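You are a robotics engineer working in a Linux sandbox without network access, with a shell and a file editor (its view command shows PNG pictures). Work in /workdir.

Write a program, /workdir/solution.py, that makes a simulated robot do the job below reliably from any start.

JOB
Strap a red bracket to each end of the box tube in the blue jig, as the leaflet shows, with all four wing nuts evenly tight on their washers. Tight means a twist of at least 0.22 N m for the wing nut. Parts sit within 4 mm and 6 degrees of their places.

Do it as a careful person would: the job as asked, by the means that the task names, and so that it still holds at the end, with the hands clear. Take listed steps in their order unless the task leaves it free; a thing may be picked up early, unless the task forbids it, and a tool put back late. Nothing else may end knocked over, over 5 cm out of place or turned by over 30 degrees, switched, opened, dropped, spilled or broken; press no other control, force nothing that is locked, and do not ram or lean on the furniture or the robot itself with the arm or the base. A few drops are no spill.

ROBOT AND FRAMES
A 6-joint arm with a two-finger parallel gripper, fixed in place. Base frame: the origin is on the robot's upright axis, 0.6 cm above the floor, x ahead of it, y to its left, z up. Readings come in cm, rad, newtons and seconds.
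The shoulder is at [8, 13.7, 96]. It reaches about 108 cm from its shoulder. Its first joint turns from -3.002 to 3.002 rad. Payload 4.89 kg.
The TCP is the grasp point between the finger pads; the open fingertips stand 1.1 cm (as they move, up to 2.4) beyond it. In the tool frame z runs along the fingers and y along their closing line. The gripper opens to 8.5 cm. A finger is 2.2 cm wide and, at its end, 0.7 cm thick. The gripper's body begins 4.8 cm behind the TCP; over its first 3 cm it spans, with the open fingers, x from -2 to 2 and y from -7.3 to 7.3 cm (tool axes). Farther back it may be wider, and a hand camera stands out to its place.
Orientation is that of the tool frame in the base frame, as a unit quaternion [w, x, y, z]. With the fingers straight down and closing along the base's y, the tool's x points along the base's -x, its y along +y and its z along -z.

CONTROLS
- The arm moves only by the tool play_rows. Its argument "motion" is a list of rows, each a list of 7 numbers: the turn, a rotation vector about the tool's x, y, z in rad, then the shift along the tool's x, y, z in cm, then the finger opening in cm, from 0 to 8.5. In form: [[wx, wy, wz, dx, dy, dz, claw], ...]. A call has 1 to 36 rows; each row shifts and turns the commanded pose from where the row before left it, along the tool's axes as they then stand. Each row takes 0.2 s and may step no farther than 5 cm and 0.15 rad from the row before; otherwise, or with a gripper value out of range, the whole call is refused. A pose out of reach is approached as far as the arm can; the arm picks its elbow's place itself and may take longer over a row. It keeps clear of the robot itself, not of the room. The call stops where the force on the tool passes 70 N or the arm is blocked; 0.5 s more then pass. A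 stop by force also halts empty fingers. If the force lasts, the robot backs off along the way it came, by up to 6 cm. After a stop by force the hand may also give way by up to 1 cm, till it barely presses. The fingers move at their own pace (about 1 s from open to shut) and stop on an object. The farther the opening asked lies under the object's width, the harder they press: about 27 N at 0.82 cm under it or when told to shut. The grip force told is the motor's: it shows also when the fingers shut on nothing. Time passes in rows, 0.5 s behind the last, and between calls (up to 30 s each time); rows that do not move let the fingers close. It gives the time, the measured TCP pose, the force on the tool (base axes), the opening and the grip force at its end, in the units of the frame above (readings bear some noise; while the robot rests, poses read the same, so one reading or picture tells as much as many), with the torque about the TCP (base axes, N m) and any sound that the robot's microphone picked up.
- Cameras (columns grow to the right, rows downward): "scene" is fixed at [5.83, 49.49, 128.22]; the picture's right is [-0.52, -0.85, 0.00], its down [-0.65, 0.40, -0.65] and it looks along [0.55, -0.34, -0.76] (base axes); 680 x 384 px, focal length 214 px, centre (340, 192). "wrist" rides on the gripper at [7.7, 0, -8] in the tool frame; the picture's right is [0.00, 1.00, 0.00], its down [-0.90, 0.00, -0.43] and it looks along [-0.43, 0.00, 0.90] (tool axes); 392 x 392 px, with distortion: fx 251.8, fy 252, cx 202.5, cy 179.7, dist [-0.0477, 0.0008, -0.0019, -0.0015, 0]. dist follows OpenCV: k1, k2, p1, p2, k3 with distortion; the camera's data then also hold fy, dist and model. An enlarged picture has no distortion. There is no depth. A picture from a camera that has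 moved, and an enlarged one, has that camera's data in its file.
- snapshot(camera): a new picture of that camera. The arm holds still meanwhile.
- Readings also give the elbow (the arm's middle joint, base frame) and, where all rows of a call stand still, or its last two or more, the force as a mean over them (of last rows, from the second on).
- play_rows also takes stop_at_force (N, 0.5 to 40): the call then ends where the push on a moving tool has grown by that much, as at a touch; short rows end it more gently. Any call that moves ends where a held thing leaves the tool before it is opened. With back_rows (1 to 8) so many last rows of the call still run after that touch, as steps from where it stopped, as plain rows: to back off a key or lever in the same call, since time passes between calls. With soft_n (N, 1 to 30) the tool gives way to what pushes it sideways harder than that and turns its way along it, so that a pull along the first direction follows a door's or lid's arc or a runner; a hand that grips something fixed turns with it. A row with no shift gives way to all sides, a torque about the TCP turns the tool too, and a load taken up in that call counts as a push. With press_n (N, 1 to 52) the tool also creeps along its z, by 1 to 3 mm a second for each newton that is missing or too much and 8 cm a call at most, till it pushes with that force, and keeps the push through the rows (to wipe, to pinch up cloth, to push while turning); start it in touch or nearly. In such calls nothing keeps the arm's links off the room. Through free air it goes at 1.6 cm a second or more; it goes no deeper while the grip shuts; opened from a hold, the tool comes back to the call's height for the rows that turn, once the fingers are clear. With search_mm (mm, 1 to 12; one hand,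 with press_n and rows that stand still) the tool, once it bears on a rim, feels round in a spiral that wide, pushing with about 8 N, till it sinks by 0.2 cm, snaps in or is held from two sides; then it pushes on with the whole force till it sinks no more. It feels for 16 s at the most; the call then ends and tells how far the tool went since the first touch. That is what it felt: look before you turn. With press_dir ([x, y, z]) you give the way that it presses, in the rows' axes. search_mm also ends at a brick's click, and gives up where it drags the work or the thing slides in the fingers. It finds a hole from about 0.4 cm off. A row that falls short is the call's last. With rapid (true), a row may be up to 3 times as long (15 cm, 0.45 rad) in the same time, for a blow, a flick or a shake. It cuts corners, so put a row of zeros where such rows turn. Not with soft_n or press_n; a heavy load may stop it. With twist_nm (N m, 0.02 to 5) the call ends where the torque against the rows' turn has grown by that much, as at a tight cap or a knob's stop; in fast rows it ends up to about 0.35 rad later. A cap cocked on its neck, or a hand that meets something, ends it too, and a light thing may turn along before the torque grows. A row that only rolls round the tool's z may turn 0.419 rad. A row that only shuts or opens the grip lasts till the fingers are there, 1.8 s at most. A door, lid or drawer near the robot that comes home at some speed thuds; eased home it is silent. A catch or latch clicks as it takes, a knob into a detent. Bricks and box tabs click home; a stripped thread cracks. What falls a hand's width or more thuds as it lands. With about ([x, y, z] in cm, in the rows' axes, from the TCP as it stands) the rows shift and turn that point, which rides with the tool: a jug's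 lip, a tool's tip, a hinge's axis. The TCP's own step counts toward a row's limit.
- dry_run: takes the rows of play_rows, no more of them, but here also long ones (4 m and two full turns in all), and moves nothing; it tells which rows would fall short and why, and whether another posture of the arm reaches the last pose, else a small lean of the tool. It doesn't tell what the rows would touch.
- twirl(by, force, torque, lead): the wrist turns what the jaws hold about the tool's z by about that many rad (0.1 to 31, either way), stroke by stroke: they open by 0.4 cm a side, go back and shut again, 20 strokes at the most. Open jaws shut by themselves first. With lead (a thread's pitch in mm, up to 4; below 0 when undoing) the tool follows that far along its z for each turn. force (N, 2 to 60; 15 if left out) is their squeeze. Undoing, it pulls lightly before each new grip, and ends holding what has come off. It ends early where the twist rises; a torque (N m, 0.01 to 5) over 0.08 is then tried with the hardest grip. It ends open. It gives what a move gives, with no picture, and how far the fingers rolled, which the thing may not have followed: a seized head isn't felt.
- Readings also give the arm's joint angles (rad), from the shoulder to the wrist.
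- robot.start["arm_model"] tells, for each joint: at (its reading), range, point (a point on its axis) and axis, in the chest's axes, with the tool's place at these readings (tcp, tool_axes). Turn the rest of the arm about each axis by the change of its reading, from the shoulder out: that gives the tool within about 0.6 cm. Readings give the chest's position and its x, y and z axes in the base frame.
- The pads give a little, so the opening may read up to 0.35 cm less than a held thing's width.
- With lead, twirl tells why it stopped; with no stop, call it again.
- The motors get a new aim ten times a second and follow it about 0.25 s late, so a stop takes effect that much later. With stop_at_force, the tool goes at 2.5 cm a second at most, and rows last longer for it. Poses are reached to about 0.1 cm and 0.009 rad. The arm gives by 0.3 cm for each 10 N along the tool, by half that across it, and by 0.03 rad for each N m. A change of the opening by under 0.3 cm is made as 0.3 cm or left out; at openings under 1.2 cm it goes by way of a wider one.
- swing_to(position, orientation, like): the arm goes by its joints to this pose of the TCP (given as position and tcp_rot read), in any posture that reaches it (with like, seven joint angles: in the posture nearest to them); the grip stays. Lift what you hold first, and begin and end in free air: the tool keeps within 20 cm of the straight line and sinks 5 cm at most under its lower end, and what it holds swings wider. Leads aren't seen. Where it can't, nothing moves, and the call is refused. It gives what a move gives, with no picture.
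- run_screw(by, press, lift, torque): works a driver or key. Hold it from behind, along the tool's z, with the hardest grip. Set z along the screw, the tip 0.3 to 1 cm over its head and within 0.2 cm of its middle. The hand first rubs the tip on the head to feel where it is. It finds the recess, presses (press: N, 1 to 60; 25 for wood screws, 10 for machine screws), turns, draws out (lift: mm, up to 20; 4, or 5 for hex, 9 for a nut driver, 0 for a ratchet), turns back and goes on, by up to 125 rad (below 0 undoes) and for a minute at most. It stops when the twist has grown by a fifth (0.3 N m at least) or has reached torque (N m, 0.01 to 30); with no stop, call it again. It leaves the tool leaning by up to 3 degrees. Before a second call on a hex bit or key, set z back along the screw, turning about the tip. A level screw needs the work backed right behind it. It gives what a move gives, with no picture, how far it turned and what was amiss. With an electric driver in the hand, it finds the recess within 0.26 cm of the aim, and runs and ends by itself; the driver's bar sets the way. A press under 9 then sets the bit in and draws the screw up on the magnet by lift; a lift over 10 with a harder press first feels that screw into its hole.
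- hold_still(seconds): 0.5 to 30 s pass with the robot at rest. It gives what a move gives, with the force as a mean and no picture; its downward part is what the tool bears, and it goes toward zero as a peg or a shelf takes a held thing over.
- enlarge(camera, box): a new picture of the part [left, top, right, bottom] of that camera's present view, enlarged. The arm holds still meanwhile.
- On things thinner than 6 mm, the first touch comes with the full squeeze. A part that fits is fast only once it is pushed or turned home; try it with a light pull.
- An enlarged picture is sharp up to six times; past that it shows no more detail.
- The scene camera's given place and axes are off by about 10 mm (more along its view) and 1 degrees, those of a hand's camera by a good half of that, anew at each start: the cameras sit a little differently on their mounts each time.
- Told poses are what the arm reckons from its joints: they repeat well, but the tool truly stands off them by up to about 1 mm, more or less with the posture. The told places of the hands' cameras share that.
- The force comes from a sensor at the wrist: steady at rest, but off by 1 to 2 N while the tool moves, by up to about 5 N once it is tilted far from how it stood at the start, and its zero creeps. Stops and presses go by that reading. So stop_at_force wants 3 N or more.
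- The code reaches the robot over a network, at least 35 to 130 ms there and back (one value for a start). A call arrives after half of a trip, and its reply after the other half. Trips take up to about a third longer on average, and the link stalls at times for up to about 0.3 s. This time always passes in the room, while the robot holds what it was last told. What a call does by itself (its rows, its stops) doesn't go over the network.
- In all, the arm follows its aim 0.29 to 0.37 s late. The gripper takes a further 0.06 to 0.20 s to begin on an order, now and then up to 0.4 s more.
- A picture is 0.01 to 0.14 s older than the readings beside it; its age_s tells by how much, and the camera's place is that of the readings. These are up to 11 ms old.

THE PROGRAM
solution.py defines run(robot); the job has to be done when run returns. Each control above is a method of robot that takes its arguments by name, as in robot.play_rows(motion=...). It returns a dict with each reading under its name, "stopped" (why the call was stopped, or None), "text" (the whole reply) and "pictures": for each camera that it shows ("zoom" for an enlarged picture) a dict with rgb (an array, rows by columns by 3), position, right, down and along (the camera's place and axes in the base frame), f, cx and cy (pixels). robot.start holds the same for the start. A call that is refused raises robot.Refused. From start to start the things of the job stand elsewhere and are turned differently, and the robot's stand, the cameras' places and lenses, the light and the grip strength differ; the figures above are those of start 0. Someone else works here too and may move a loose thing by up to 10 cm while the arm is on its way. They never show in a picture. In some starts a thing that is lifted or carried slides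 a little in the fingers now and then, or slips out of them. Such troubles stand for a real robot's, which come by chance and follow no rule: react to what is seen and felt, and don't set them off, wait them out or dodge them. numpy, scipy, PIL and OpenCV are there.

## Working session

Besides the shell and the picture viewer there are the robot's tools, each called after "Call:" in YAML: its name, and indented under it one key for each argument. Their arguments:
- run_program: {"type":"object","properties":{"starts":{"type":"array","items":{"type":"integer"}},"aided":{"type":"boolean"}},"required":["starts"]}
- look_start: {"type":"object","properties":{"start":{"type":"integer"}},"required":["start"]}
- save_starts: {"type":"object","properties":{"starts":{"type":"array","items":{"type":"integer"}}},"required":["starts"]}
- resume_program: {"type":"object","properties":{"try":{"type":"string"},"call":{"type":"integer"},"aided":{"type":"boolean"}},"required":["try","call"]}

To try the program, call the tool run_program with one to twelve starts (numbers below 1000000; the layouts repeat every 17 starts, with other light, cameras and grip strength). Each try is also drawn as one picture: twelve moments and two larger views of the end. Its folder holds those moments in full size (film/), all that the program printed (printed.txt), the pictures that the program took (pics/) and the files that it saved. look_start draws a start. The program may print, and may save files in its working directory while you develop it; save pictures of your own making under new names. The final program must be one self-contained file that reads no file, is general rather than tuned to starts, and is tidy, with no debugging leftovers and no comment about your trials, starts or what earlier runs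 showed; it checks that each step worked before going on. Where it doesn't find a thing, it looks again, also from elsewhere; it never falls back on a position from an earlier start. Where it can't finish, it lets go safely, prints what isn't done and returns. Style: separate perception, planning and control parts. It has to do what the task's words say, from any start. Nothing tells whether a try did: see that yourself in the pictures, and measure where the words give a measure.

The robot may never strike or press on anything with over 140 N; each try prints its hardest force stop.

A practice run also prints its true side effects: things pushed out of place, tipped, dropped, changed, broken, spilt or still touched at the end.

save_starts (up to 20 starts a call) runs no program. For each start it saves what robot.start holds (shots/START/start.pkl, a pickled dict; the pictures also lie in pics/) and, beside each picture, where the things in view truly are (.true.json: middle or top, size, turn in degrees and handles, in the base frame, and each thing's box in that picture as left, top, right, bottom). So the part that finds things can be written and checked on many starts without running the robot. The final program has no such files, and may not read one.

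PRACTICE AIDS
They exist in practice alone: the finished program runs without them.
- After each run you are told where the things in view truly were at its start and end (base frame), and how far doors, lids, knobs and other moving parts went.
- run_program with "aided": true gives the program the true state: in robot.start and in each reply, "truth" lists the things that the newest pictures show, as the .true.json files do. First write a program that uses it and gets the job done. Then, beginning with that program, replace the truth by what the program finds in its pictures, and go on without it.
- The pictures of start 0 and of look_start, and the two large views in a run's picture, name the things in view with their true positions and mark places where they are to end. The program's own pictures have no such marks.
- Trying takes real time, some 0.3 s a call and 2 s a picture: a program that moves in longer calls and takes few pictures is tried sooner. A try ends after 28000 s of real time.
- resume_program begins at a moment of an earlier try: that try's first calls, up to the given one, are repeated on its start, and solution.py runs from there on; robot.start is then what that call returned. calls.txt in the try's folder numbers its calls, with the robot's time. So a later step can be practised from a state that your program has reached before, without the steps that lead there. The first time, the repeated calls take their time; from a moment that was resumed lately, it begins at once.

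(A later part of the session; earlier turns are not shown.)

```bash
cd /workdir && cat src/i2_handle.py src/j_job.py
```

```text
class Handler:
    """Picks things up and puts them down."""

    def __init__(self, pilot, eye):
        self.pilot, self.eye, self.arm, self.world = pilot, eye, pilot.arm, pilot.world
        self.last = None        # the thing taken last
        self.origin = None      # the tool's pose as it took that thing
        self.width = 0.0        # the fingers' opening on that thing

    def _opening_for(self, tool, width, thing):
        """How far the fingers may open around a thing without meeting anything else."""
        others = self.world.obstacles(thing)[1:]
        least = min(0.2, finger_boxes(width + Grasps.PLAY).at(tool).clearance(others) - 0.01)
        return next(min(8.5, width + play) for play in (1.8, 1.4, 1.0, 0.75, Grasps.PLAY)
                    if finger_boxes(width + play).at(tool).clearance(others) > least)

    def _standoff(self, tool, opening):
        """A pose from which the open hand can go straight to the tool pose."""
        space = Space(self.arm.kin, self.world.obstacles(), opening)
        return shifted(tool, 5 * space.way_out(tool, -tool[:3, 2], unit(EZ - tool[:3, 1] * tool[2, 1])))

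    def pick(self, thing, hop, exactly):
        """Takes a thing and lifts it. With exactly, it has to sit in the fingers as planned."""
        arm, tool = self.arm, thing.pose @ hop.grasp
        opening = self._opening_for(tool, hop.width, thing)
        thing.misses.append(tool)
        if not self.pilot.travel(self._standoff(tool, opening)):
            arm.grip(opening)
            if not self.pilot.travel(self._standoff(tool, opening)):
                raise Setback(f"no clear way to the {thing.kind.name}")
        self.world.disturb(thing.boxes, 0.6)
        if len(thing.misses) == 1 and not self._still_there(thing):
            raise Setback(f"the {thing.kind.name} has been moved")
        arm.grip(opening)
        low = finger_boxes(hop.width).at(tool).lowest() - self.world.floor(thing.middle, thing) < 0.2
        self.world.disturb(thing.boxes, 0.6, BOARDS if low else ())
        tool = self._reach_round(thing, tool, low)
        self._squeeze(thing, hop.width, low, exactly)
        DEV("gripped", arm.opening, "of", hop.width, arm.squeeze, "F", arm.force, "off", (inv(tool) @ arm.pose)[:3, 3])  # DEV
        if not self._has_got(thing, hop.width, low, exactly):
            arm.grip(opening)
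            raise Setback(f"the fingers did not get the {thing.kind.name}")
        off = (inv(tool) @ arm.pose)[:3, 3] * (1, 0, 1)
        self.pilot.held, self.pilot.hold = thing, shifted(inv(hop.grasp), -off)
        self.last, self.origin, self.width = thing, arm.pose, arm.opening
        if (hop.tips and self._tip_up(thing)) or self._lift(hop.sag):
            raise Setback(f"the {thing.kind.name} is caught on something")
        self.check_hold(exactly)

    def _has_got(self, thing, width, low, exactly):
        """Whether the opening tells of a sound grip. A washer that is taken off the floor stays in only by two flats."""
        opening = self.arm.opening
        if thing.kind is WASHER and low and width > 2 and len(thing.misses) < 9:
            return abs(opening - WASHER_FLATS) < 0.028
        return opening > self.arm.claw + 0.12 and (not exactly or -0.2 - 0.15 * thing.kind.round < opening - width < 0.14)

    def _lift(self, sag):
        """Lifts the held thing, aslant if something hangs over the hand. Tells if something got in the way."""
        arm = self.arm
        way = self.pilot.space().way_out(arm.aim, EZ, -arm.aim[:3, 2])
        return arm.feel(shifted(arm.aim, 1.4 * way), 25, 0.0) or bool(arm.line(shifted(arm.aim, (2.6 + sag) * way), 1.5))

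    def _squeeze(self, thing, width, low, exactly):
        """Shuts the fingers on a thing; step by step, and no harder than needed, where it could spring out."""
        arm, steps = self.arm, np.arange(width + 0.22, -0.32, -0.32)
        if thing.kind is NUT and not exactly:
            for asked in steps:
                arm.grip(asked)
                if arm.squeeze > 14 and arm.opening > asked + 0.2:
                    return
        elif thing.kind is WASHER or (low and width > 2):
            for asked in steps[:4]:
                arm.grip(asked)
        if thing.kind is not WASHER:
            arm.grip(0)

    def _tip_up(self, thing):
        """Turns the held thing upright where it lies. Tells if something got in the way."""
        arm, hold = self.arm, self.pilot.hold
        poses = thing.kind.tipped_up(arm.pose @ hold, eased(16))
        stopped = arm.play([T @ inv(hold) for T in poses], stop_at_force=25)
        self.origin = arm.pose
        return bool(stopped)

    def _still_there(self, thing):
        picture, screens = self.eye.frame(apply(thing.pose, thing.shape.corners)), self.world.obstacles(thing)[1:]
        T, score = fit(thing.shape, thing.pose, [picture], NEAR, FLAT, screens)
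        DEV_fit("last look", thing, T, score, [picture], self.world)  # DEV
        hidden = picture.edges(thing.shape, thing.pose, screens)[1].sum() < 20
        across = norm(np.cross(apply(T, thing.shape.middle) - thing.middle, unit(thing.middle - picture.eye)))
        return hidden or (score > 0.9 * thing.kind.sure and across < 0.26)

    def _reach_round(self, thing, tool, low):
        """Brings the open fingers round a thing; if it lies low, they feel for the floor. Gives the pose taken.

        On a washer they have to scrape along the floor.
        """
        arm = self.arm
        if low:
            height = finger_boxes(arm.claw).at(tool).lowest() - self.world.floor(thing.middle, thing)
            touched = arm.feel(shifted(tool, 0.3 * EZ), slow=0.1) or arm.feel(shifted(tool, -(height + 0.3) * EZ), 3.0, 1.0)
            short = (arm.pose[2, 3] - tool[2, 3] + height) * touched
            DEV("touch floor", touched, short, "height", height)  # DEV
            if short < 0.2 or short < height + 0.1:
                tool = shifted(tool, short * (short < 0.2) * EZ)
                arm.line(shifted(tool, -0.08 * (thing.kind is WASHER) * EZ))
                return tool
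        elif not arm.feel(tool) or gap(arm.pose, tool)[0] < 0.15:
            return tool
        raise Setback(f"the fingers met something on their way round the {thing.kind.name}")

    def holding(self):
        return self.arm.opening > max(self.arm.claw + 0.12, 0.3 * self.width)

    def check_hold(self, exactly):
        """Makes sure that the thing is still held. With exactly, looks how it sits: it may have slid or swung."""
        thing, arm = self.pilot.held, self.arm
        if not self.holding():
            raise Setback(f"the {thing.kind.name} slipped out of the fingers")
        if exactly:
            picture = self.eye.frame(apply(arm.pose @ self.pilot.hold, thing.shape.corners), 0.9)
            pinch = picture.tool @ pose(None, EZ * (fingertip(arm.opening) - 0.4))
            thing.pose = picture.tool @ self.pilot.hold
            T, score = fit_in_hand(thing, picture, pinch)
            DEV_fit("in hand", thing, T, score, [picture], self.world, pinch)  # DEV
            DEV("weight", arm.force[2], arm.squeeze)  # DEV
            if score < 0.9 * thing.kind.sure:
                raise Setback(f"the {thing.kind.name} does not sit in the fingers as it should")
            thing.pose, self.pilot.hold = T, inv(picture.tool) @ T

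    def bring(self, target, height, exactly):
        """Carries the held thing to that height over a target pose."""
        arm, pilot, over = self.arm, self.pilot, shifted(target, height * EZ)
        tool = over @ inv(pilot.hold)
        if not any(pilot.travel(shifted(tool, above * EZ)) for above in (0, 2, 4)):
            raise Setback(f"no clear way for the {pilot.held.kind.name}")
        for _ in range(3):
            self.check_hold(exactly)
            tool = over @ inv(pilot.hold)
            if Space(arm.kin, self.world.obstacles(pilot.held), arm.opening).clearance(tool) < 0.1:
                raise Setback(f"the {pilot.held.kind.name} has swung too far in the fingers")
            shift, turn = gap(arm.aim, tool)
            if exactly or shift > 0.5:
                arm.settle(tool)
            if shift < 0.5 and turn < 0.06:
                break

    def offers(self, play):
        """Offsets with which to offer a part to its seat; its place is least sure across the closing line."""
        along = unit(self.arm.pose[:3, 1] * (1, 1, 0))
        steps = ((0, 0), (1, 0), (-1, 0), (0, 0.9), (0, -0.9), (2, 0), (-2, 0), (3, 0), (-3, 0))
        return [play * (a * np.cross(along, EZ) + b * along) for a, b in steps]

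    def lower(self, target, force, beyond, slow):
        """Lowers the held thing until it bears on something; gives its height over the target then."""
        self.arm.feel(shifted(target, -beyond * EZ) @ inv(self.pilot.hold), force, slow)
        height = (self.arm.pose @ self.pilot.hold)[2, 3] - target[2, 3]
        DEV("height", height, "lateral", ((self.arm.pose @ self.pilot.hold)[:3, 3] - target[:3, 3]) @ self.world.jig[:3, :2], "F", self.arm.force, self.arm.torque, self.arm.opening)  # DEV
        if not self.holding():
            raise Setback(f"the {self.pilot.held.kind.name} was pushed out of the fingers")
        return height

    def lay(self, hop):
        """Puts the held thing down in the open."""
        self.bring(hop.target, 2.5 + hop.sag, False)
        self.arm.feel(shifted(self.arm.aim, -(4 + hop.sag) * EZ), 4.0, 2.3)
        self.pilot.held.misses.clear()
        self.pilot.held.halts.append(hop.target)
        self.release()

    def insert(self, target, seat):
        """Lowers the held thing into its seat and lets go."""
        self.bring(target, seat.entry, True)
        height = None
        for offset in self.offers(seat.play):
            if height is not None:
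                height = max(height, 0.6) + 0.5
                self.arm.line(shifted(target, offset + height * EZ) @ inv(self.pilot.hold))
                self.check_hold(True)
                self.arm.settle(shifted(target, offset + height * EZ) @ inv(self.pilot.hold))
            beyond = 0.0 if seat.drop else 0.4 + Arm.GIVE * seat.push
            height = self.lower(shifted(target, offset), seat.push, beyond, seat.entry)
            if (height < 0.22 and self._is_level(target)) if seat.drop else height < 0.4:
                return self.release()
        raise Setback(f"the {seat.name} would not go into its place")

    def _is_level(self, target):
        """Whether the held thing has come down evenly; one that has met a bolt's tip swings in the fingers."""
        self.check_hold(True)
        thing = self.pilot.held
        corners = apply(thing.pose, thing.shape.corners)
        return corners[:, 2].max() - apply(target, thing.shape.corners)[:, 2].max() < 0.28 + 0.04 * thing.shape.radius

    def release(self):
        """Lets go and draws the hand back."""
        thing, arm = self.pilot.held, self.arm
        thing.pose, self.pilot.held = arm.pose @ self.pilot.hold, None
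        self.world.disturb(thing.boxes, 0.4)
        arm.grip(self._opening_for(arm.pose, arm.opening + 0.1, thing))
        self.withdraw()

    def withdraw(self):
        self.arm.line(self._standoff(self.arm.pose, self.arm.opening), 1.5)

    def recover(self):
        """After a setback: puts back what the hand holds, notes what it has lost, and gets it clear."""
        arm, pilot, thing = self.arm, self.pilot, self.pilot.held
        arm.rest(1.0)
        arm.aim = arm.pose
        self.world.disturb(hand_boxes(arm.opening).at(arm.pose), 1.5)
        if thing is not None and self.holding():
            if gap(arm.pose, self.origin)[0] > 2:
                arm.line(shifted(arm.aim, 2 * EZ), 1.0)
                pilot.travel(shifted(self.origin, 3 * EZ))
            arm.feel(shifted(arm.aim, EZ * (self.world.bench - arm.aim[2, 3])), 5.0, 50)
            self.release()
        elif thing is not None:
            pilot.held = None
            self.world.note_fall(thing, arm.pose @ pilot.hold)
        for _ in range(3):
            if pilot.space().clearance(arm.aim) < 1:
                self.withdraw()


# ======================================================================
# The job
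# ======================================================================

def sight_jig(arm, eye):
    """The jig's rough pose from the fixed camera or, failing that, from the hand's as the hand turns on the spot."""
    def pictures():
        yield Picture(arm.robot.start["pictures"]["scene"])
        for turn in (0, 1.3, -2.6):
            arm.line(turned(arm.aim, EZ * turn))
            yield eye.take()

    for picture in pictures():
        T, score = fit_jig(picture, blue_patches(picture))
        if score > 0.3:
            return upright_jig(T)
    raise Impasse("the blue jig was not found")


class Job:
    """Takes the leaflet's steps in their order, and checks each of them."""

    TRIES = 24      # how often a step is taken up at most

    def __init__(self, robot, seats):
        self.seats, self.troubles, self.upset = seats, (Setback, robot.Refused), False
        self.arm = Arm(robot)
        eye = Eye(self.arm)
        self.world = World(sight_jig(self.arm, eye))
        self.pilot, self.planner = Pilot(self.arm, self.world), Planner(self.arm.kin, self.world)
        self.scout, self.handler = Scout(self.pilot, eye), Handler(self.pilot, eye)
        self.wrench = Wrench(self.handler)

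    def do(self):
        try:
            self.prepare()
            if not self.persist(self.advance, self.TRIES * len(self.seats)):
                raise Impasse("there were too many setbacks")
            self.persist(self.inspect, 2)
        finally:
            self.persist(self.stand_back, 3)

    def persist(self, step, tries):
        """Repeats a step, clearing up after setbacks, until it tells that it is done. Tells if it came to that."""
        for _ in range(tries):
            try:
                if self.upset:
                    self.handler.recover()
                    self.upset = False
                if self.world.fallen in self.world.things:
                    self.scout.locate(self.world.fallen)
                DEV_state(self)  # DEV
                if step():
                    return True
            except self.troubles as trouble:
                print(f"Setback: {trouble}.")
                DEV("SETBACK", trouble)  # DEV
                self.upset = True
        return False

    def prepare(self):
        if not self.persist(self.scout.get_bearings, 3):
            raise Impasse("the workplace could not be surveyed")
        passed = []
        self.persist(lambda: self.clear_nut(passed), self.TRIES)

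    def clear_nut(self, passed):
        """A step towards having no loose nut on the jig, next to it or among the straps. Tells if none is left."""
        world = self.world
        zone = Boxes.join([JIG.boxes.at(world.jig).grown(2.5), *(strap.boxes for strap in world.loose(STRAP))])

        def in_the_way(nut):
            return nut in world.near(zone, 2.5) and not any(gap(nut.pose, halt)[0] < 2.5 for halt in nut.halts)

        nuts = [nut for nut in world.all(NUT) if in_the_way(nut) and passed.count(nut) < 4]
        if not nuts:
            return True
        nut = self.scout.locate(min(nuts, key=passed.count))
        passed.append(nut)
        if in_the_way(nut):
            reserved = [spot for strap in world.loose(STRAP)[:1] for spot in self.planner.free_spots(strap, 1)]
            self.shift(nut, self.planner.hop_to_stand(nut, reserved))
            self.scout.locate(nut)
        return False

    def advance(self):
        """Does the next thing that the assembly needs. Tells if it needs nothing more."""
        seat = self.next_seat()
        if seat is None:
            return self.tighten_round()
        DEV("=====", seat.name, self.arm.reply["time_s"])  # DEV
        seat.tries += 1
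        if seat.tries > self.TRIES:
            raise Impasse(f"the {seat.name} could not be put in place")
        try:
            self.fill(seat)
        finally:
            self.doubt_washer()
        return False

    def doubt_washer(self):
        """Has the washer looked at again on which the next nut is to go; that bears out all that is under it."""
        seat = next((seat for seat in self.seats if seat.part is None), None)
        if seat is not None and seat.kind is NUT:
            self.world.disturb(NUT.shape.boxes.at(self.world.jig @ seat.place), 1.0, [WASHER])

    def next_seat(self):
        """The first seat that lacks its part. Parts that later ones hold in place are not checked again."""
        for seat in reversed(self.seats):
            if not any(later.holds_down(seat) for later in self.seats):
                self.check(seat)
        return next((seat for seat in self.seats if seat.part is None), None)

    def check(self, seat):
        """Looks whether a seat still has its part, if that may have been disturbed."""
        part = seat.part
        if part and not part.exact:
            height = part.pose[2, 3]
            if not (self.scout.examine(part, 0.8) and seat.takes(part, self.world)):
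                part.fitted, part.exact, seat.part = False, False, None
            elif part.kind is NUT:
                part.pose[2, 3] = height    # the count of its turns is finer than the pictures

    def fill(self, seat):
        """A step towards having a part in this seat."""
        world = self.world
        if seat.kind not in (STRAP, TUBE) and not seat.strap(world).exact:
            self.scout.examine(seat.strap(world), 0.8)
        thing = self.fetch(seat)
        if not seat.takes(thing, world):
            for other in self.hindrances(thing, seat):
                return self.shift(self.scout.locate(other), None)
            hop = self.plan(thing, seat)
            if hop is None or not hop.last:
                return self.shift(thing, hop)
            self.handler.pick(thing, hop, True)
            if thing.kind is NUT:
                self.wrench.start(hop.target, seat)
            else:
                self.handler.insert(hop.target, seat)
                self.scout.examine(thing)
        if thing.exact and seat.takes(thing, world):
            seat.part, thing.fitted = thing, True
            if thing.kind is NUT:
                self.wrench.run_down(thing)

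    def fetch(self, seat):
        """A loose part for a seat, looked at closely: one that is in it already, the one last handled, or the nearest."""
        world = self.world
        loose = world.loose(seat.kind) or [self.scout.search(seat.kind)]
        if loose[0] is None:
            raise Impasse(f"no loose {seat.kind.name} was found")
        return self.scout.locate(min(loose, key=lambda thing: (
            not seat.takes(thing, world), thing is not self.handler.last, norm(thing.middle - seat.aim(world)[:3, 3]))))

    def hindrances(self, thing, seat):
        """The other loose parts that lie on a thing, or in its seat."""
        poses = [shifted(T, up * EZ) for T in (thing.pose, seat.aim(self.world)) for up in (0.3, 1.5, 4.0)]
        above = Boxes.join([thing.shape.boxes.at(T) for T in poses])
        return [other for other in self.world.near(above, 0.0) if other is not thing and not other.fitted]

    def plan(self, thing, seat):
        """The next hop of a thing on its way to a seat; None if there is none, or if such hops keep failing."""
        planner, goals = self.planner, seat.goals(self.world)
        if len(thing.misses) % 4 == 3 and thing.kind is not WASHER:
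            return None
        if thing.kind is NUT:
            return planner.next_hop(thing, goals, []) or planner.hop_to_stand(thing)
        return (planner.next_hop(thing, goals, planner.free_spots(thing, 3))
                or planner.next_hop(thing, goals, planner.free_spots(thing, 8)))

    def shift(self, thing, hop):
        """Takes a thing to a halt in the open; without a planned hop, by a rough grasp."""
        hop = hop or self.planner.rough_hop(thing)
        if hop is None:
            self.world.disturb(thing.boxes, 6.0, (thing.kind, *BOARDS))
            thing.misses.clear()
            raise Setback(f"there is no way to get hold of the {thing.kind.name}")
        self.handler.pick(thing, hop, False)
        self.handler.lay(hop)

    def tighten_round(self):
        """Gives each nut a little more, so that the brackets stay level. Tells if all have twice proved tight."""
        nuts = [seat.part for seat in self.seats if seat.kind is NUT]
        for pair in (nuts[:1:-1], nuts[:2]):
            if min(nut.proofs for nut in pair) < 2:
                for nut in pair:
                    self.wrench.tighten(nut)
        self.wrench.leave()
        return min(nut.proofs for nut in nuts) >= 2

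    def inspect(self):
        """Looks whether the brackets, and with them all that they clamp, have kept their places under the tightening."""
        for seat in self.seats:
            if seat.kind is BRACKET and seat.part:
                seat.part.exact = False
                self.check(seat)
        return True

    def stand_back(self):
        """Puts down what the hand may still hold, and takes it clear of the work."""
        self.handler.recover()
        return self.scout.view(self.world.jig[:3, 3], (36, 44), (70, 55), (0, 40, -40))


def shortcomings(seats):
    """What is left undone, in words."""
    return ([f"the {seat.name} is not in its place" for seat in seats if seat.part is None]
            + [f"the {seat.name} is not tight" for seat in seats if seat.kind is NUT and seat.part and seat.part.proofs < 2])


def run(robot):
    seats = leaflet_seats()
    try:
        Job(robot, seats).do()
    except (Impasse, Setback, robot.Refused) as trouble:
        print(f"Stopped: {trouble}.")
    finally:
        undone = shortcomings(seats)
        print(f"Not done: {'; '.join(undone)}." if undone else "Both brackets are strapped on, and all four wing nuts are tight.")
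```

```bash
cd /workdir && cat src/h_arm.py src/i1_scout.py src/i3_wrench.py
```

```text
# ======================================================================
# Control: the arm and the hand's camera
# ======================================================================

class Setback(Exception):
    """A step did not work out; it may be tried anew."""


class Impasse(Exception):
    """The job cannot go on."""


class Arm:
    """Moves the tool to poses given in the base frame, and keeps the latest readings."""

    GIVE = 0.03     # cm that the arm yields along the tool for each newton

    def __init__(self, robot):
        self.robot = robot
        self.kin = Kinematics(robot.start)
        self._take(robot.start)
        self.aim, self.claw = self.pose, min(self.opening, 8.5)

    def _take(self, reply):
        w, x, y, z = reply["tcp_rot"]
        self.pose = pose(Rotation.from_quat([x, y, z, w]).as_matrix(), reply["position"])
        self.force, self.torque = np.array(reply["wrist_force"], float), np.array(reply["torque"], float)
        self.opening, self.squeeze = reply["opening"], reply["finger_force"]
        self.stopped, self.text = reply["stopped"], reply["text"]
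        self.reply = reply  # DEV

    def play(self, poses, **options):
        """Leads the tool through the poses, a row each. Gives why it stopped early, or None."""
        for first in range(0, len(poses), 36):
            part = [self.aim, *poses[first:first + 36]]
            steps = [inv(a) @ b for a, b in itertools.pairwise(part)]
            rows = np.array([[*rotvec(D[:3, :3]), *D[:3, 3], self.claw] for D in steps])
            rapid = not options and np.linalg.norm(rows[:, :3], axis=1).max() > 0.148
            self._take(self.robot.play_rows(motion=rows.round(6).tolist(), **({"rapid": True} if rapid else options)))
            self.aim = self.pose if self.stopped else part[-1]
            if self.stopped:
                break
            if "press_n" in options:
                crept = apply(inv(self.aim), self.pose[:3, 3]) * ((1, 1, 1) if "search_mm" in options else EZ)
                self.aim = self.aim @ pose(None, crept - EZ * self.GIVE * (self.force @ self.aim[:3, 2]))
        return self.stopped

    def follow(self, poses):
        """Goes along a route that should be free."""
        if self.play(poses) or gap(self.pose, poses[-1])[0] > 1.5:
            self.aim = self.pose
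            raise Setback(f"a move was cut short ({self.stopped})")
        self.aim = blend(self.aim, self.pose, 0.5)

    def line(self, T, step=2.5, **options):
        shift, turn = gap(self.aim, T)
        return self.play([blend(self.aim, T, s) for s in eased(max(shift / step, turn / 0.1))], **options)

    def settle(self, T):
        """Goes to a pose close by, and makes up for what the first move leaves."""
        self.line(T)
        for _ in range(2):
            shift, turn = gap(T, self.pose)
            if shift > 0.07 or turn > 0.008:
                self.aim = self.pose
                self.line(T)

    def feel(self, T, force=4.0, slow=0.7):
        """Goes straight to T, the last of the way slowly, unless it touches something first. Tells if it did.

        A jolt can pass for a touch, so only a stop that comes twice at the same place counts.
        """
        start, last = self.aim, -1.0
        length = gap(start, T)[0]
        for _ in range(6):
            done = (self.aim - start)[:3, 3] @ unit((T - start)[:3, 3])
            if done < last + 0.06:
                break
            marks, last = [done], done
            while marks[-1] < length - 1e-6:
                brisk = len(marks) > (4 if done else 1) and marks[-1] + 0.4 < length - slow
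                marks.append(min(length, marks[-1] + (0.4 if brisk else 0.12)))
            if len(marks) < 2 or not self.play([blend(start, T, m / length) for m in marks[1:]], stop_at_force=force):
                return False
        return True

    def grip(self, opening):
        self.claw = float(np.clip(opening, 0, 8.5))
        self.play([self.aim] * 2)

    def rest(self, seconds=0.5):
        self._take(self.robot.hold_still(seconds=seconds))


class Eye:
    """The camera on the hand."""

    def __init__(self, arm):
        self.arm = arm
        shot = arm.robot.snapshot(camera="wrist")["pictures"]["wrist"]
        self.whole = Picture(shot)
        self.told_mount = inv(arm.pose) @ self.whole.told
        self.correction = np.eye(4)

    @property
    def mount(self):
        return self.told_mount @ self.correction

    def take(self, middle=None, half=185.0):
        """A picture of the square around a pixel of the whole view."""
        half = float(np.clip(half, 33, 185))
        u, v = np.clip(self.whole.size / 2 if middle is None else middle, half, self.whole.size - half).tolist()
        box = [int(u - half), int(v - half), int(u + half), int(v + half)]
        picture = Picture(self.arm.robot.enlarge(camera="wrist", box=box)["pictures"]["zoom"], self.correction)
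        picture.tool = picture.told @ inv(self.told_mount)
        opening = self.arm.opening
        picture.hand = Boxes.join([finger_boxes(opening).grown(0.08), knuckle_boxes(opening).grown(0.1)]).at(picture.tool)
        DEV_picture(picture, self)  # DEV
        return picture

    def frame(self, points, border=1.0):
        """A picture that just holds these points with a border (cm) around them."""
        self.whole.camera = self.arm.pose @ self.mount
        uv = np.clip(self.whole.project(points), 0, self.whole.size)
        half = np.ptp(uv, axis=0).max() / 2 + border * self.whole.pixels_per_cm(points.mean(0))
        return self.take((uv.min(0) + uv.max(0)) / 2, half)


class Pilot:
    """Takes the hand, and the thing it holds, about the workplace without touching anything."""

    def __init__(self, arm, world):
        self.arm, self.world = arm, world
        self.held, self.hold = None, None

    def space(self):
        world = self.world
        load = None if self.held is None else self.held.shape.boxes.at(self.hold)
        return Space(self.arm.kin, Boxes.join([world.obstacles(self.held), world.doubtful()]), self.arm.opening, load)

    def travel(self, T):
        """Goes to a tool pose; tells if there was a clear way."""
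        step, height = (4.5, 7) if self.held is None else (3.0, 3 if self.held.kind.small else 7)
        for pace, berth in ((1.0, 1.5), (0.5, 0.5)):
            route = self.space().route(self.arm.aim, T, pace * step, self.world.bench + height, berth)
            if route is not None:
                self.arm.follow(route + route[-1:])
                return True
        return False


class Scout:
    """Carries the camera to where it is needed, and keeps what is known of the workplace up to date."""

    STATIONS = ((-43, -5), (-43, 15), (-20, 15), (-20, -7), (3, -7), (3, 15), (25, 15), (25, -7))

    def __init__(self, pilot, eye):
        self.pilot, self.eye, self.arm, self.world = pilot, eye, pilot.arm, pilot.world

    def view(self, target, distances, elevations, azimuths, suits=lambda eye: True):
        """Aims the camera at a point; angles are in degrees, azimuths against the jig's y. Tells if it could."""
        if self.arm.opening < 8 and Space(self.arm.kin, self.world.obstacles(), 8.5).clearance(self.arm.aim) > 0.5:
            self.arm.grip(8.5)
        ahead = azimuth(self.world.jig[:3, 1])
        poses = self.pilot.space().viewpoints(self.eye.mount, target, distances, np.radians(elevations),
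                                              ahead + np.radians(azimuths), self.arm.aim)
        return any(suits((T @ self.eye.mount)[:3, 3]) and self.pilot.travel(T) for T in poses)

    def overviews(self, targets, distance, elevation, turn):
        """A whole picture of each of these points."""
        return [self.eye.take() for target in targets
                if any(self.view(target, distance + np.array([0, 6, 12]), elevation - np.array([0, 10, 20]), turn + np.array(sides))
                       for sides in ([0], [25, -25, 50, -50]))]

    def close_ups(self, thing):
        """Up to three pictures of a thing, from well separated sides that leave it in open view."""
        middle, pictures = thing.middle, []
        points = apply(thing.pose, thing.shape.points[::7])
        screens, distance = self.world.obstacles(thing)[1:], 14 + 1.5 * thing.shape.radius

        def suits(eye, apart, shown):
            return (all(angle_between(eye - middle, p.eye - middle) > rad(apart) for p in pictures)
                    and np.mean(screens.entry(eye, points) > 0.99) >= shown)

        for apart, shown in ((42, 0.9), (35, 0.7), (35, 0.4), (25, 0.0)):
            elevations = (62, 45) if shown > 0.5 else (62, 45, 108, 35)
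            while len(pictures) < 3 and self.view(
                    middle, (distance, distance + 7), np.add(elevations, 0 if pictures else 9), range(-180, 180, 30),
                    lambda eye: suits(eye, apart, shown)):
                pictures.append(self.eye.frame(points, 1.5))
        return pictures

    def get_bearings(self):
        """Finds out exactly where the jig is, how the camera sits on the hand, and what lies where."""
        world = self.world
        world.things, world.surveyed = [], False
        for picture in self.overviews([world.jig[:3, 3]], 36, 75, 0):
            world.jig = upright_jig(fit_jig(picture, [*blue_patches(picture), world.jig])[0])
        ring = ((65, 0), (38, 0), (38, 80), (65, 130), (95, 90), (95, 0), (95, -90), (65, -130), (38, -80))
        of_jig = [self.eye.take() for elevation, turn in ring
                  if self.view(world.jig[:3, 3], (23, 27, 32), (elevation, 0.7 * elevation + 20), [turn])]
        for reach in ((1.6, 1.2, 0.8, 0.5), (0.8, 0.5), ()):
            self._calibrate(of_jig, reach, None)
        pictures = of_jig + self.overviews(self._stations(), 36, 78, 0) + self.overviews([apply(world.jig, (0, 24, 10))], 45, 38, 0)
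        world.things.append(Thing(LEAFLET, find_leaflet(pictures, world)))
        for kind, count in STOCK.items():
            for T in itertools.islice(candidates(kind, pictures, world, False), count):
                world.things.append(Thing(kind, T))
        world.surveyed = True
        before = world.jig
        self._calibrate(of_jig, (), self._touch_plate())
        for thing in world.things:
            thing.pose = world.jig @ inv(before) @ thing.pose
        for kind, count in STOCK.items():
            self._take_stock(kind, count, pictures)
        return True

    def _take_stock(self, kind, count, pictures):
        """Looks closely at what seemed to be such things, and for those that are missing."""
        world = self.world
        doubtful = [thing for thing in world.all(kind) if not self.examine(thing, 0.9)]
        world.things = [thing for thing in world.things if thing not in doubtful]
        near = [board.middle for board in world.all(PEG_BOARD) if kind is WASHER] + [None]
        while len(world.all(kind)) < count:
            if not (self._pick_out(kind, pictures, 0.9) or self.search(kind, near[0], 2)):
                return world.things.extend(doubtful if kind in BOARDS else [])

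    def _stations(self):
        return apply(self.world.jig, [(x, y, 0) for x, y in self.STATIONS])

    def _touch_plate(self):
        """The height of the jig's plate by a touch where it is bare, or None."""
        over = self.world.jig @ pose(frame_zx(-EZ, -EY), (0, 0, fingertip(0)))
        spots = [over @ pose(None, (x, y, 0)) for x in (0, -4, 4) for y in (0, -1.5, 1.5)]
        others = Boxes.join([thing.boxes for thing in self.world.things])
        self.arm.grip(0)
        for spot in sorted(spots, key=lambda T: -min(6.0, others.distance(T[:3, 3])[0]))[::3]:
            if self.pilot.travel(shifted(spot, 3 * EZ)):
                touched = self.arm.feel(shifted(spot, -0.8 * EZ), slow=1.6)
                height = self.arm.pose[2, 3] - fingertip(0)
                self.arm.line(shifted(spot, 7 * EZ))
                DEV("touch", height - self.world.jig[2, 3])  # DEV
                if touched and abs(height - self.world.jig[2, 3]) < 0.5:
                    return height
        return None

    def _calibrate(self, pictures, reach, height):
        fits = [(p, *fit(JIG, self.world.jig, [p], (*reach, 0.3, 0.2, 0.1))) for p in pictures]
        best = max((score for _, _, score in fits), default=0)
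        sightings = [(p, T) for p, T, score in fits if score > max(0.25, 0.7 * best)]
        if len(sightings) < 3:
            raise Setback("the jig could not be made out")
        self.eye.correction, self.world.jig = calibrate(sightings, height)
        DEV("calibrate", [round(s, 2) for _, _, s in fits], self.eye.correction[:3, 3], self.world.jig[:3, 3])  # DEV
        for picture in pictures:
            picture.camera = picture.told @ self.eye.correction

    def examine(self, thing, strictness=1.0):
        """Finds a thing's exact pose near where it is thought to be. Tells if it is there."""
        for _ in range(2):
            pictures = self.close_ups(thing)
            T, score = recognise(thing, pictures, self.world)
            DEV_fit("examine", thing, thing.pose if T is None else T, score, pictures, self.world)  # DEV
            if score < 0.7 * strictness * thing.kind.sure:
                return False
            shift, turn = thing.kind.miss(T, thing.pose)
            if shift > 0.4 or turn > 0.3:
                thing.misses.clear()
            thing.exact = score > strictness * thing.kind.sure
            if thing.exact or not thing.fitted:
                thing.pose = T
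            if shift < 1.3:
                break
        return thing.exact

    def search(self, kind, near=None, rounds=4):
        """Looks for such a thing that is not among the known ones: round a place, then all over. None if in vain."""
        looks = [(self._stations(), 34, 80, [0], 1.0), (self._stations(), 28, 62, [60, -60], 0.85),
                 (self._stations(), 27, 85, [20, 160], 0.75)]
        if near is not None:
            looks.insert(0, ([near], 28, 72, [0, 90, -90], 0.9))
        for targets, distance, elevation, turns, strictness in looks[:rounds]:
            pictures = [picture for turn in turns for picture in self.overviews(targets, distance, elevation, turn)]
            thing = self._pick_out(kind, pictures, strictness)
            if thing:
                return thing
        return None

    def _pick_out(self, kind, pictures, strictness):
        """A further thing of this kind that the pictures hint at and a close look bears out, or None."""
        for T in itertools.islice(candidates(kind, pictures, self.world, True), 5):
            thing = Thing(kind, T)
            self.world.things.append(thing)
            if self.examine(thing, strictness):
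                return thing
            self.world.things.remove(thing)
        return None

    def locate(self, thing):
        """The thing, or one like it, with its own pose and those of the loose things beside it known exactly."""
        kind, expected = thing.kind, thing.middle
        if not thing.exact and not self.examine(thing):
            self.world.things.remove(thing)
            thing = self.search(kind, expected, 2)
        self.world.fallen = None
        if thing is None:
            raise Setback(f"a {kind.name} is not where it was")
        if norm(thing.middle - expected) > 0.6:
            self.world.disturb(thing.boxes, 3.0, BOARDS)
        for other in self.world.near(thing.boxes, 6.0, BOARDS) + self.world.near(thing.boxes, 2.5):
            if not (other.exact or other.fitted or self.examine(other, 0.85)):
                self.world.things.remove(other)
                if not self.search(other.kind, other.middle, 1) and other.kind in BOARDS:
                    self.world.things.append(other)
        return thing


class Wrench:
    """Threads wing nuts on and tightens them, with the fingers on the hub between the wings."""

    WIDE = 5.2              # an opening that clears the wings
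    ROLL = 2.9              # how far the wrist is rolled either way
    AHEAD = math.pi / 8     # the pads sit this far round the hub, with their edges close behind the wings
    WIND_UP = 0.17          # rad that the grip yields for each N m
    TIGHT = (0.36, 0.65)    # the twists (N m) between which all nuts are to end

    def __init__(self, handler):
        self.handler, self.pilot, self.arm, self.world = handler, handler.pilot, handler.arm, handler.world

    def _roll(self, tool):
        return self.arm.kin.inverse(tool, strict=False)[5]

    def slack(self, nut):
        """The turn that a nut has left to go down to its washer, by the count of its turns."""
        return (nut.pose[2, 3] - self.world.jig[2, 3] - BRACKET_TOP - WASHER_HEIGHT) / LEAD

    def start(self, tip, seat):
        """Sets the held nut on the tip of a bolt and turns it, pressing lightly, until its thread has caught."""
        arm, pilot, nut = self.arm, self.pilot, self.pilot.held
        tip = turned(tip, EZ * (self._roll(tip @ inv(pilot.hold)) + self.ROLL - 0.3))
        for offset in self.handler.offers(seat.play):
            self.handler.bring(shifted(tip, offset), seat.entry, True)
            if abs(self.handler.lower(shifted(tip, offset), seat.push, 0.5, 1.0)) < 0.4:
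                sunk = self._first_turn()
                if sunk is not None:
                    nut.pose = pose(frame_zx(EZ, (arm.pose @ pilot.hold)[:3, 0]), tip[:3, 3] - sunk * EZ)
                    pilot.held, nut.exact, nut.twist, nut.proofs = None, True, 0.0, 0
                    return arm.grip(self.WIDE)
            arm.line(shifted(arm.aim, 0.8 * EZ), 0.5)
        raise Setback(f"the {seat.name} did not catch its thread")

    def _first_turn(self):
        """Gives how far the held nut has gone down its thread in its first turn; None if it is still free.

        Where the sinking leaves a doubt, a pull tells. It has to be light, as the work lies loose in the jig.
        """
        arm = self.arm
        centre, before = (arm.pose @ self.pilot.hold)[:3, 3], self._roll(arm.pose)
        jammed = arm.play([turned(arm.aim, -EZ * 0.145 * k, centre) for k in range(1, 37)], press_n=5, twist_nm=0.2)
        self.handler.check_hold(False)
        angle, sunk = self._roll(arm.pose) - before, centre[2] - (arm.pose @ self.pilot.hold)[2, 3]
        DEV("first stroke: sunk", sunk, "h", (arm.pose @ self.pilot.hold)[2, 3] - self.world.jig[2, 3], "F", arm.force, arm.torque, "angle", angle)  # DEV
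        if jammed:
            arm.play([turned(arm.aim, EZ * (angle + 0.3) * s, centre) for s in eased((angle + 0.3) / 0.14)], press_n=2)
        elif sunk > 0.7 * LEAD * angle:
            return LEAD * angle
        seated = arm.pose
        arm.line(seated)
        if not arm.feel(shifted(seated, 0.6 * EZ), 3.0):
            return None
        arm.line(seated)
        return 0.0 if jammed else max(sunk, 0.0)

    def _grasp(self, nut):
        """Shuts the fingers on a nut's hub, with the wrist rolled back as far as the wings allow.

        Gives what the sensor read for the twist while the fingers were still open.
        """
        arm = self.arm
        place = nut.pose[:3, 3] + EZ * (0.42 + fingertip(HUB))
        tool = min((pose(frame_zx(-EZ, s * nut.pose[:3, 0]) @ rot(EZ * self.AHEAD), place) for s in (1, -1)),
                   key=lambda T: (self._roll(T) + self.ROLL) % (2 * math.pi))
        if arm.claw != self.WIDE:
            arm.grip(self.WIDE)
        if gap(arm.pose, tool)[0] < 1:
            back = self._roll(arm.aim) - self._roll(tool)
            arm.play([tool @ pose(rot(EZ * back * (1 - s))) for s in eased(abs(back) / 0.4)] + [tool])
        else:
            self.leave()
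            if not self.pilot.travel(shifted(tool, 3 * EZ)) or arm.feel(tool, 6.0, 0.0):
                raise Setback("the fingers did not get round a wing nut")
        zero = arm.torque[2]
        arm.grip(0)
        DEV("hub", arm.opening, "F", arm.force, arm.torque, "off", (inv(tool) @ arm.pose)[:3, 3], "roll", self._roll(arm.pose))  # DEV
        if abs(arm.opening - HUB) > 0.25:
            arm.grip(self.WIDE)
            raise Setback("a wing nut is not on its bolt as it should be")
        return zero

    def _turn(self, nut, angle, step, **options):
        """Turns the nut in the fingers clockwise, and keeps count."""
        arm = self.arm
        before, count = self._roll(arm.pose), math.ceil(abs(angle) / step)
        arm.play([arm.aim @ pose(rot(EZ * angle * k / count)) for k in (*range(1, count + 1), count, count)], **options)
        done = self._roll(arm.pose) - before
        self._count(nut, done)
        DEV("turned", done, "slack", self.slack(nut), "F", arm.force, arm.torque, arm.opening)  # DEV

    @staticmethod
    def _count(nut, angle):
        nut.pose = shifted(turned(nut.pose, -EZ * angle), -EZ * LEAD * angle)

    def run_down(self, nut):
        """Runs a nut down until it is just short of its washer, or gets stiff."""
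        stiff = False
        while self.slack(nut) > 1.6 and not stiff:
            self._grasp(nut)
            press = {"press_n": 4} if nut.pose[2, 3] - self.world.jig[2, 3] > THREAD_TOP - 0.09 else {}
            self._turn(nut, min(self.slack(nut) - 0.9, self.ROLL - self._roll(self.arm.aim)), 0.3, twist_nm=0.2, **press)
            stiff = bool(self.arm.stopped)
            self.arm.grip(self.WIDE)
        self.leave()

    def tighten(self, nut):
        """Gives a nut its next share of the tightening, in small steps, or eases it if it is too tight."""
        arm, (least, most) = self.arm, self.TIGHT
        if self.slack(nut) < -25:
            raise Impasse("a wing nut turns without getting tight")
        self.run_down(nut)
        zero, before = self._grasp(nut), self.slack(nut)
        share = float(np.clip(before - 0.2, 0.7, 1.4))
        for _ in range(8):
            left = share - before + self.slack(nut)
            self._turn(nut, min(left, float(np.clip(0.8 * (least + 0.1 - nut.twist), 0.08, 0.36))), 0.06)
            nut.twist = arm.torque[2] - zero
            if nut.twist > least or share - before + self.slack(nut) < 0.05:
                break
        nut.proofs = nut.proofs + 1 if least < nut.twist < most and self.slack(nut) < 5 else 0
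        DEV("TIGHT", apply(inv(self.world.jig), nut.pose[:3, 3])[:2].round(), nut.twist, "slack", self.slack(nut) + self.WIND_UP * nut.twist)  # DEV
        if nut.twist > most:
            self._turn(nut, max(-0.45, -self.ROLL - 0.1 - self._roll(arm.aim)), 0.06)
            nut.twist = least
        self._count(nut, -self.WIND_UP * (arm.torque[2] - zero))
        arm.grip(self.WIDE)

    def leave(self):
        """Lifts the open fingers off whatever nut they are round."""
        if self.pilot.space().clearance(self.arm.aim) < 1:
            self.arm.line(shifted(self.arm.aim, 3.5 * EZ), 1.5)
```

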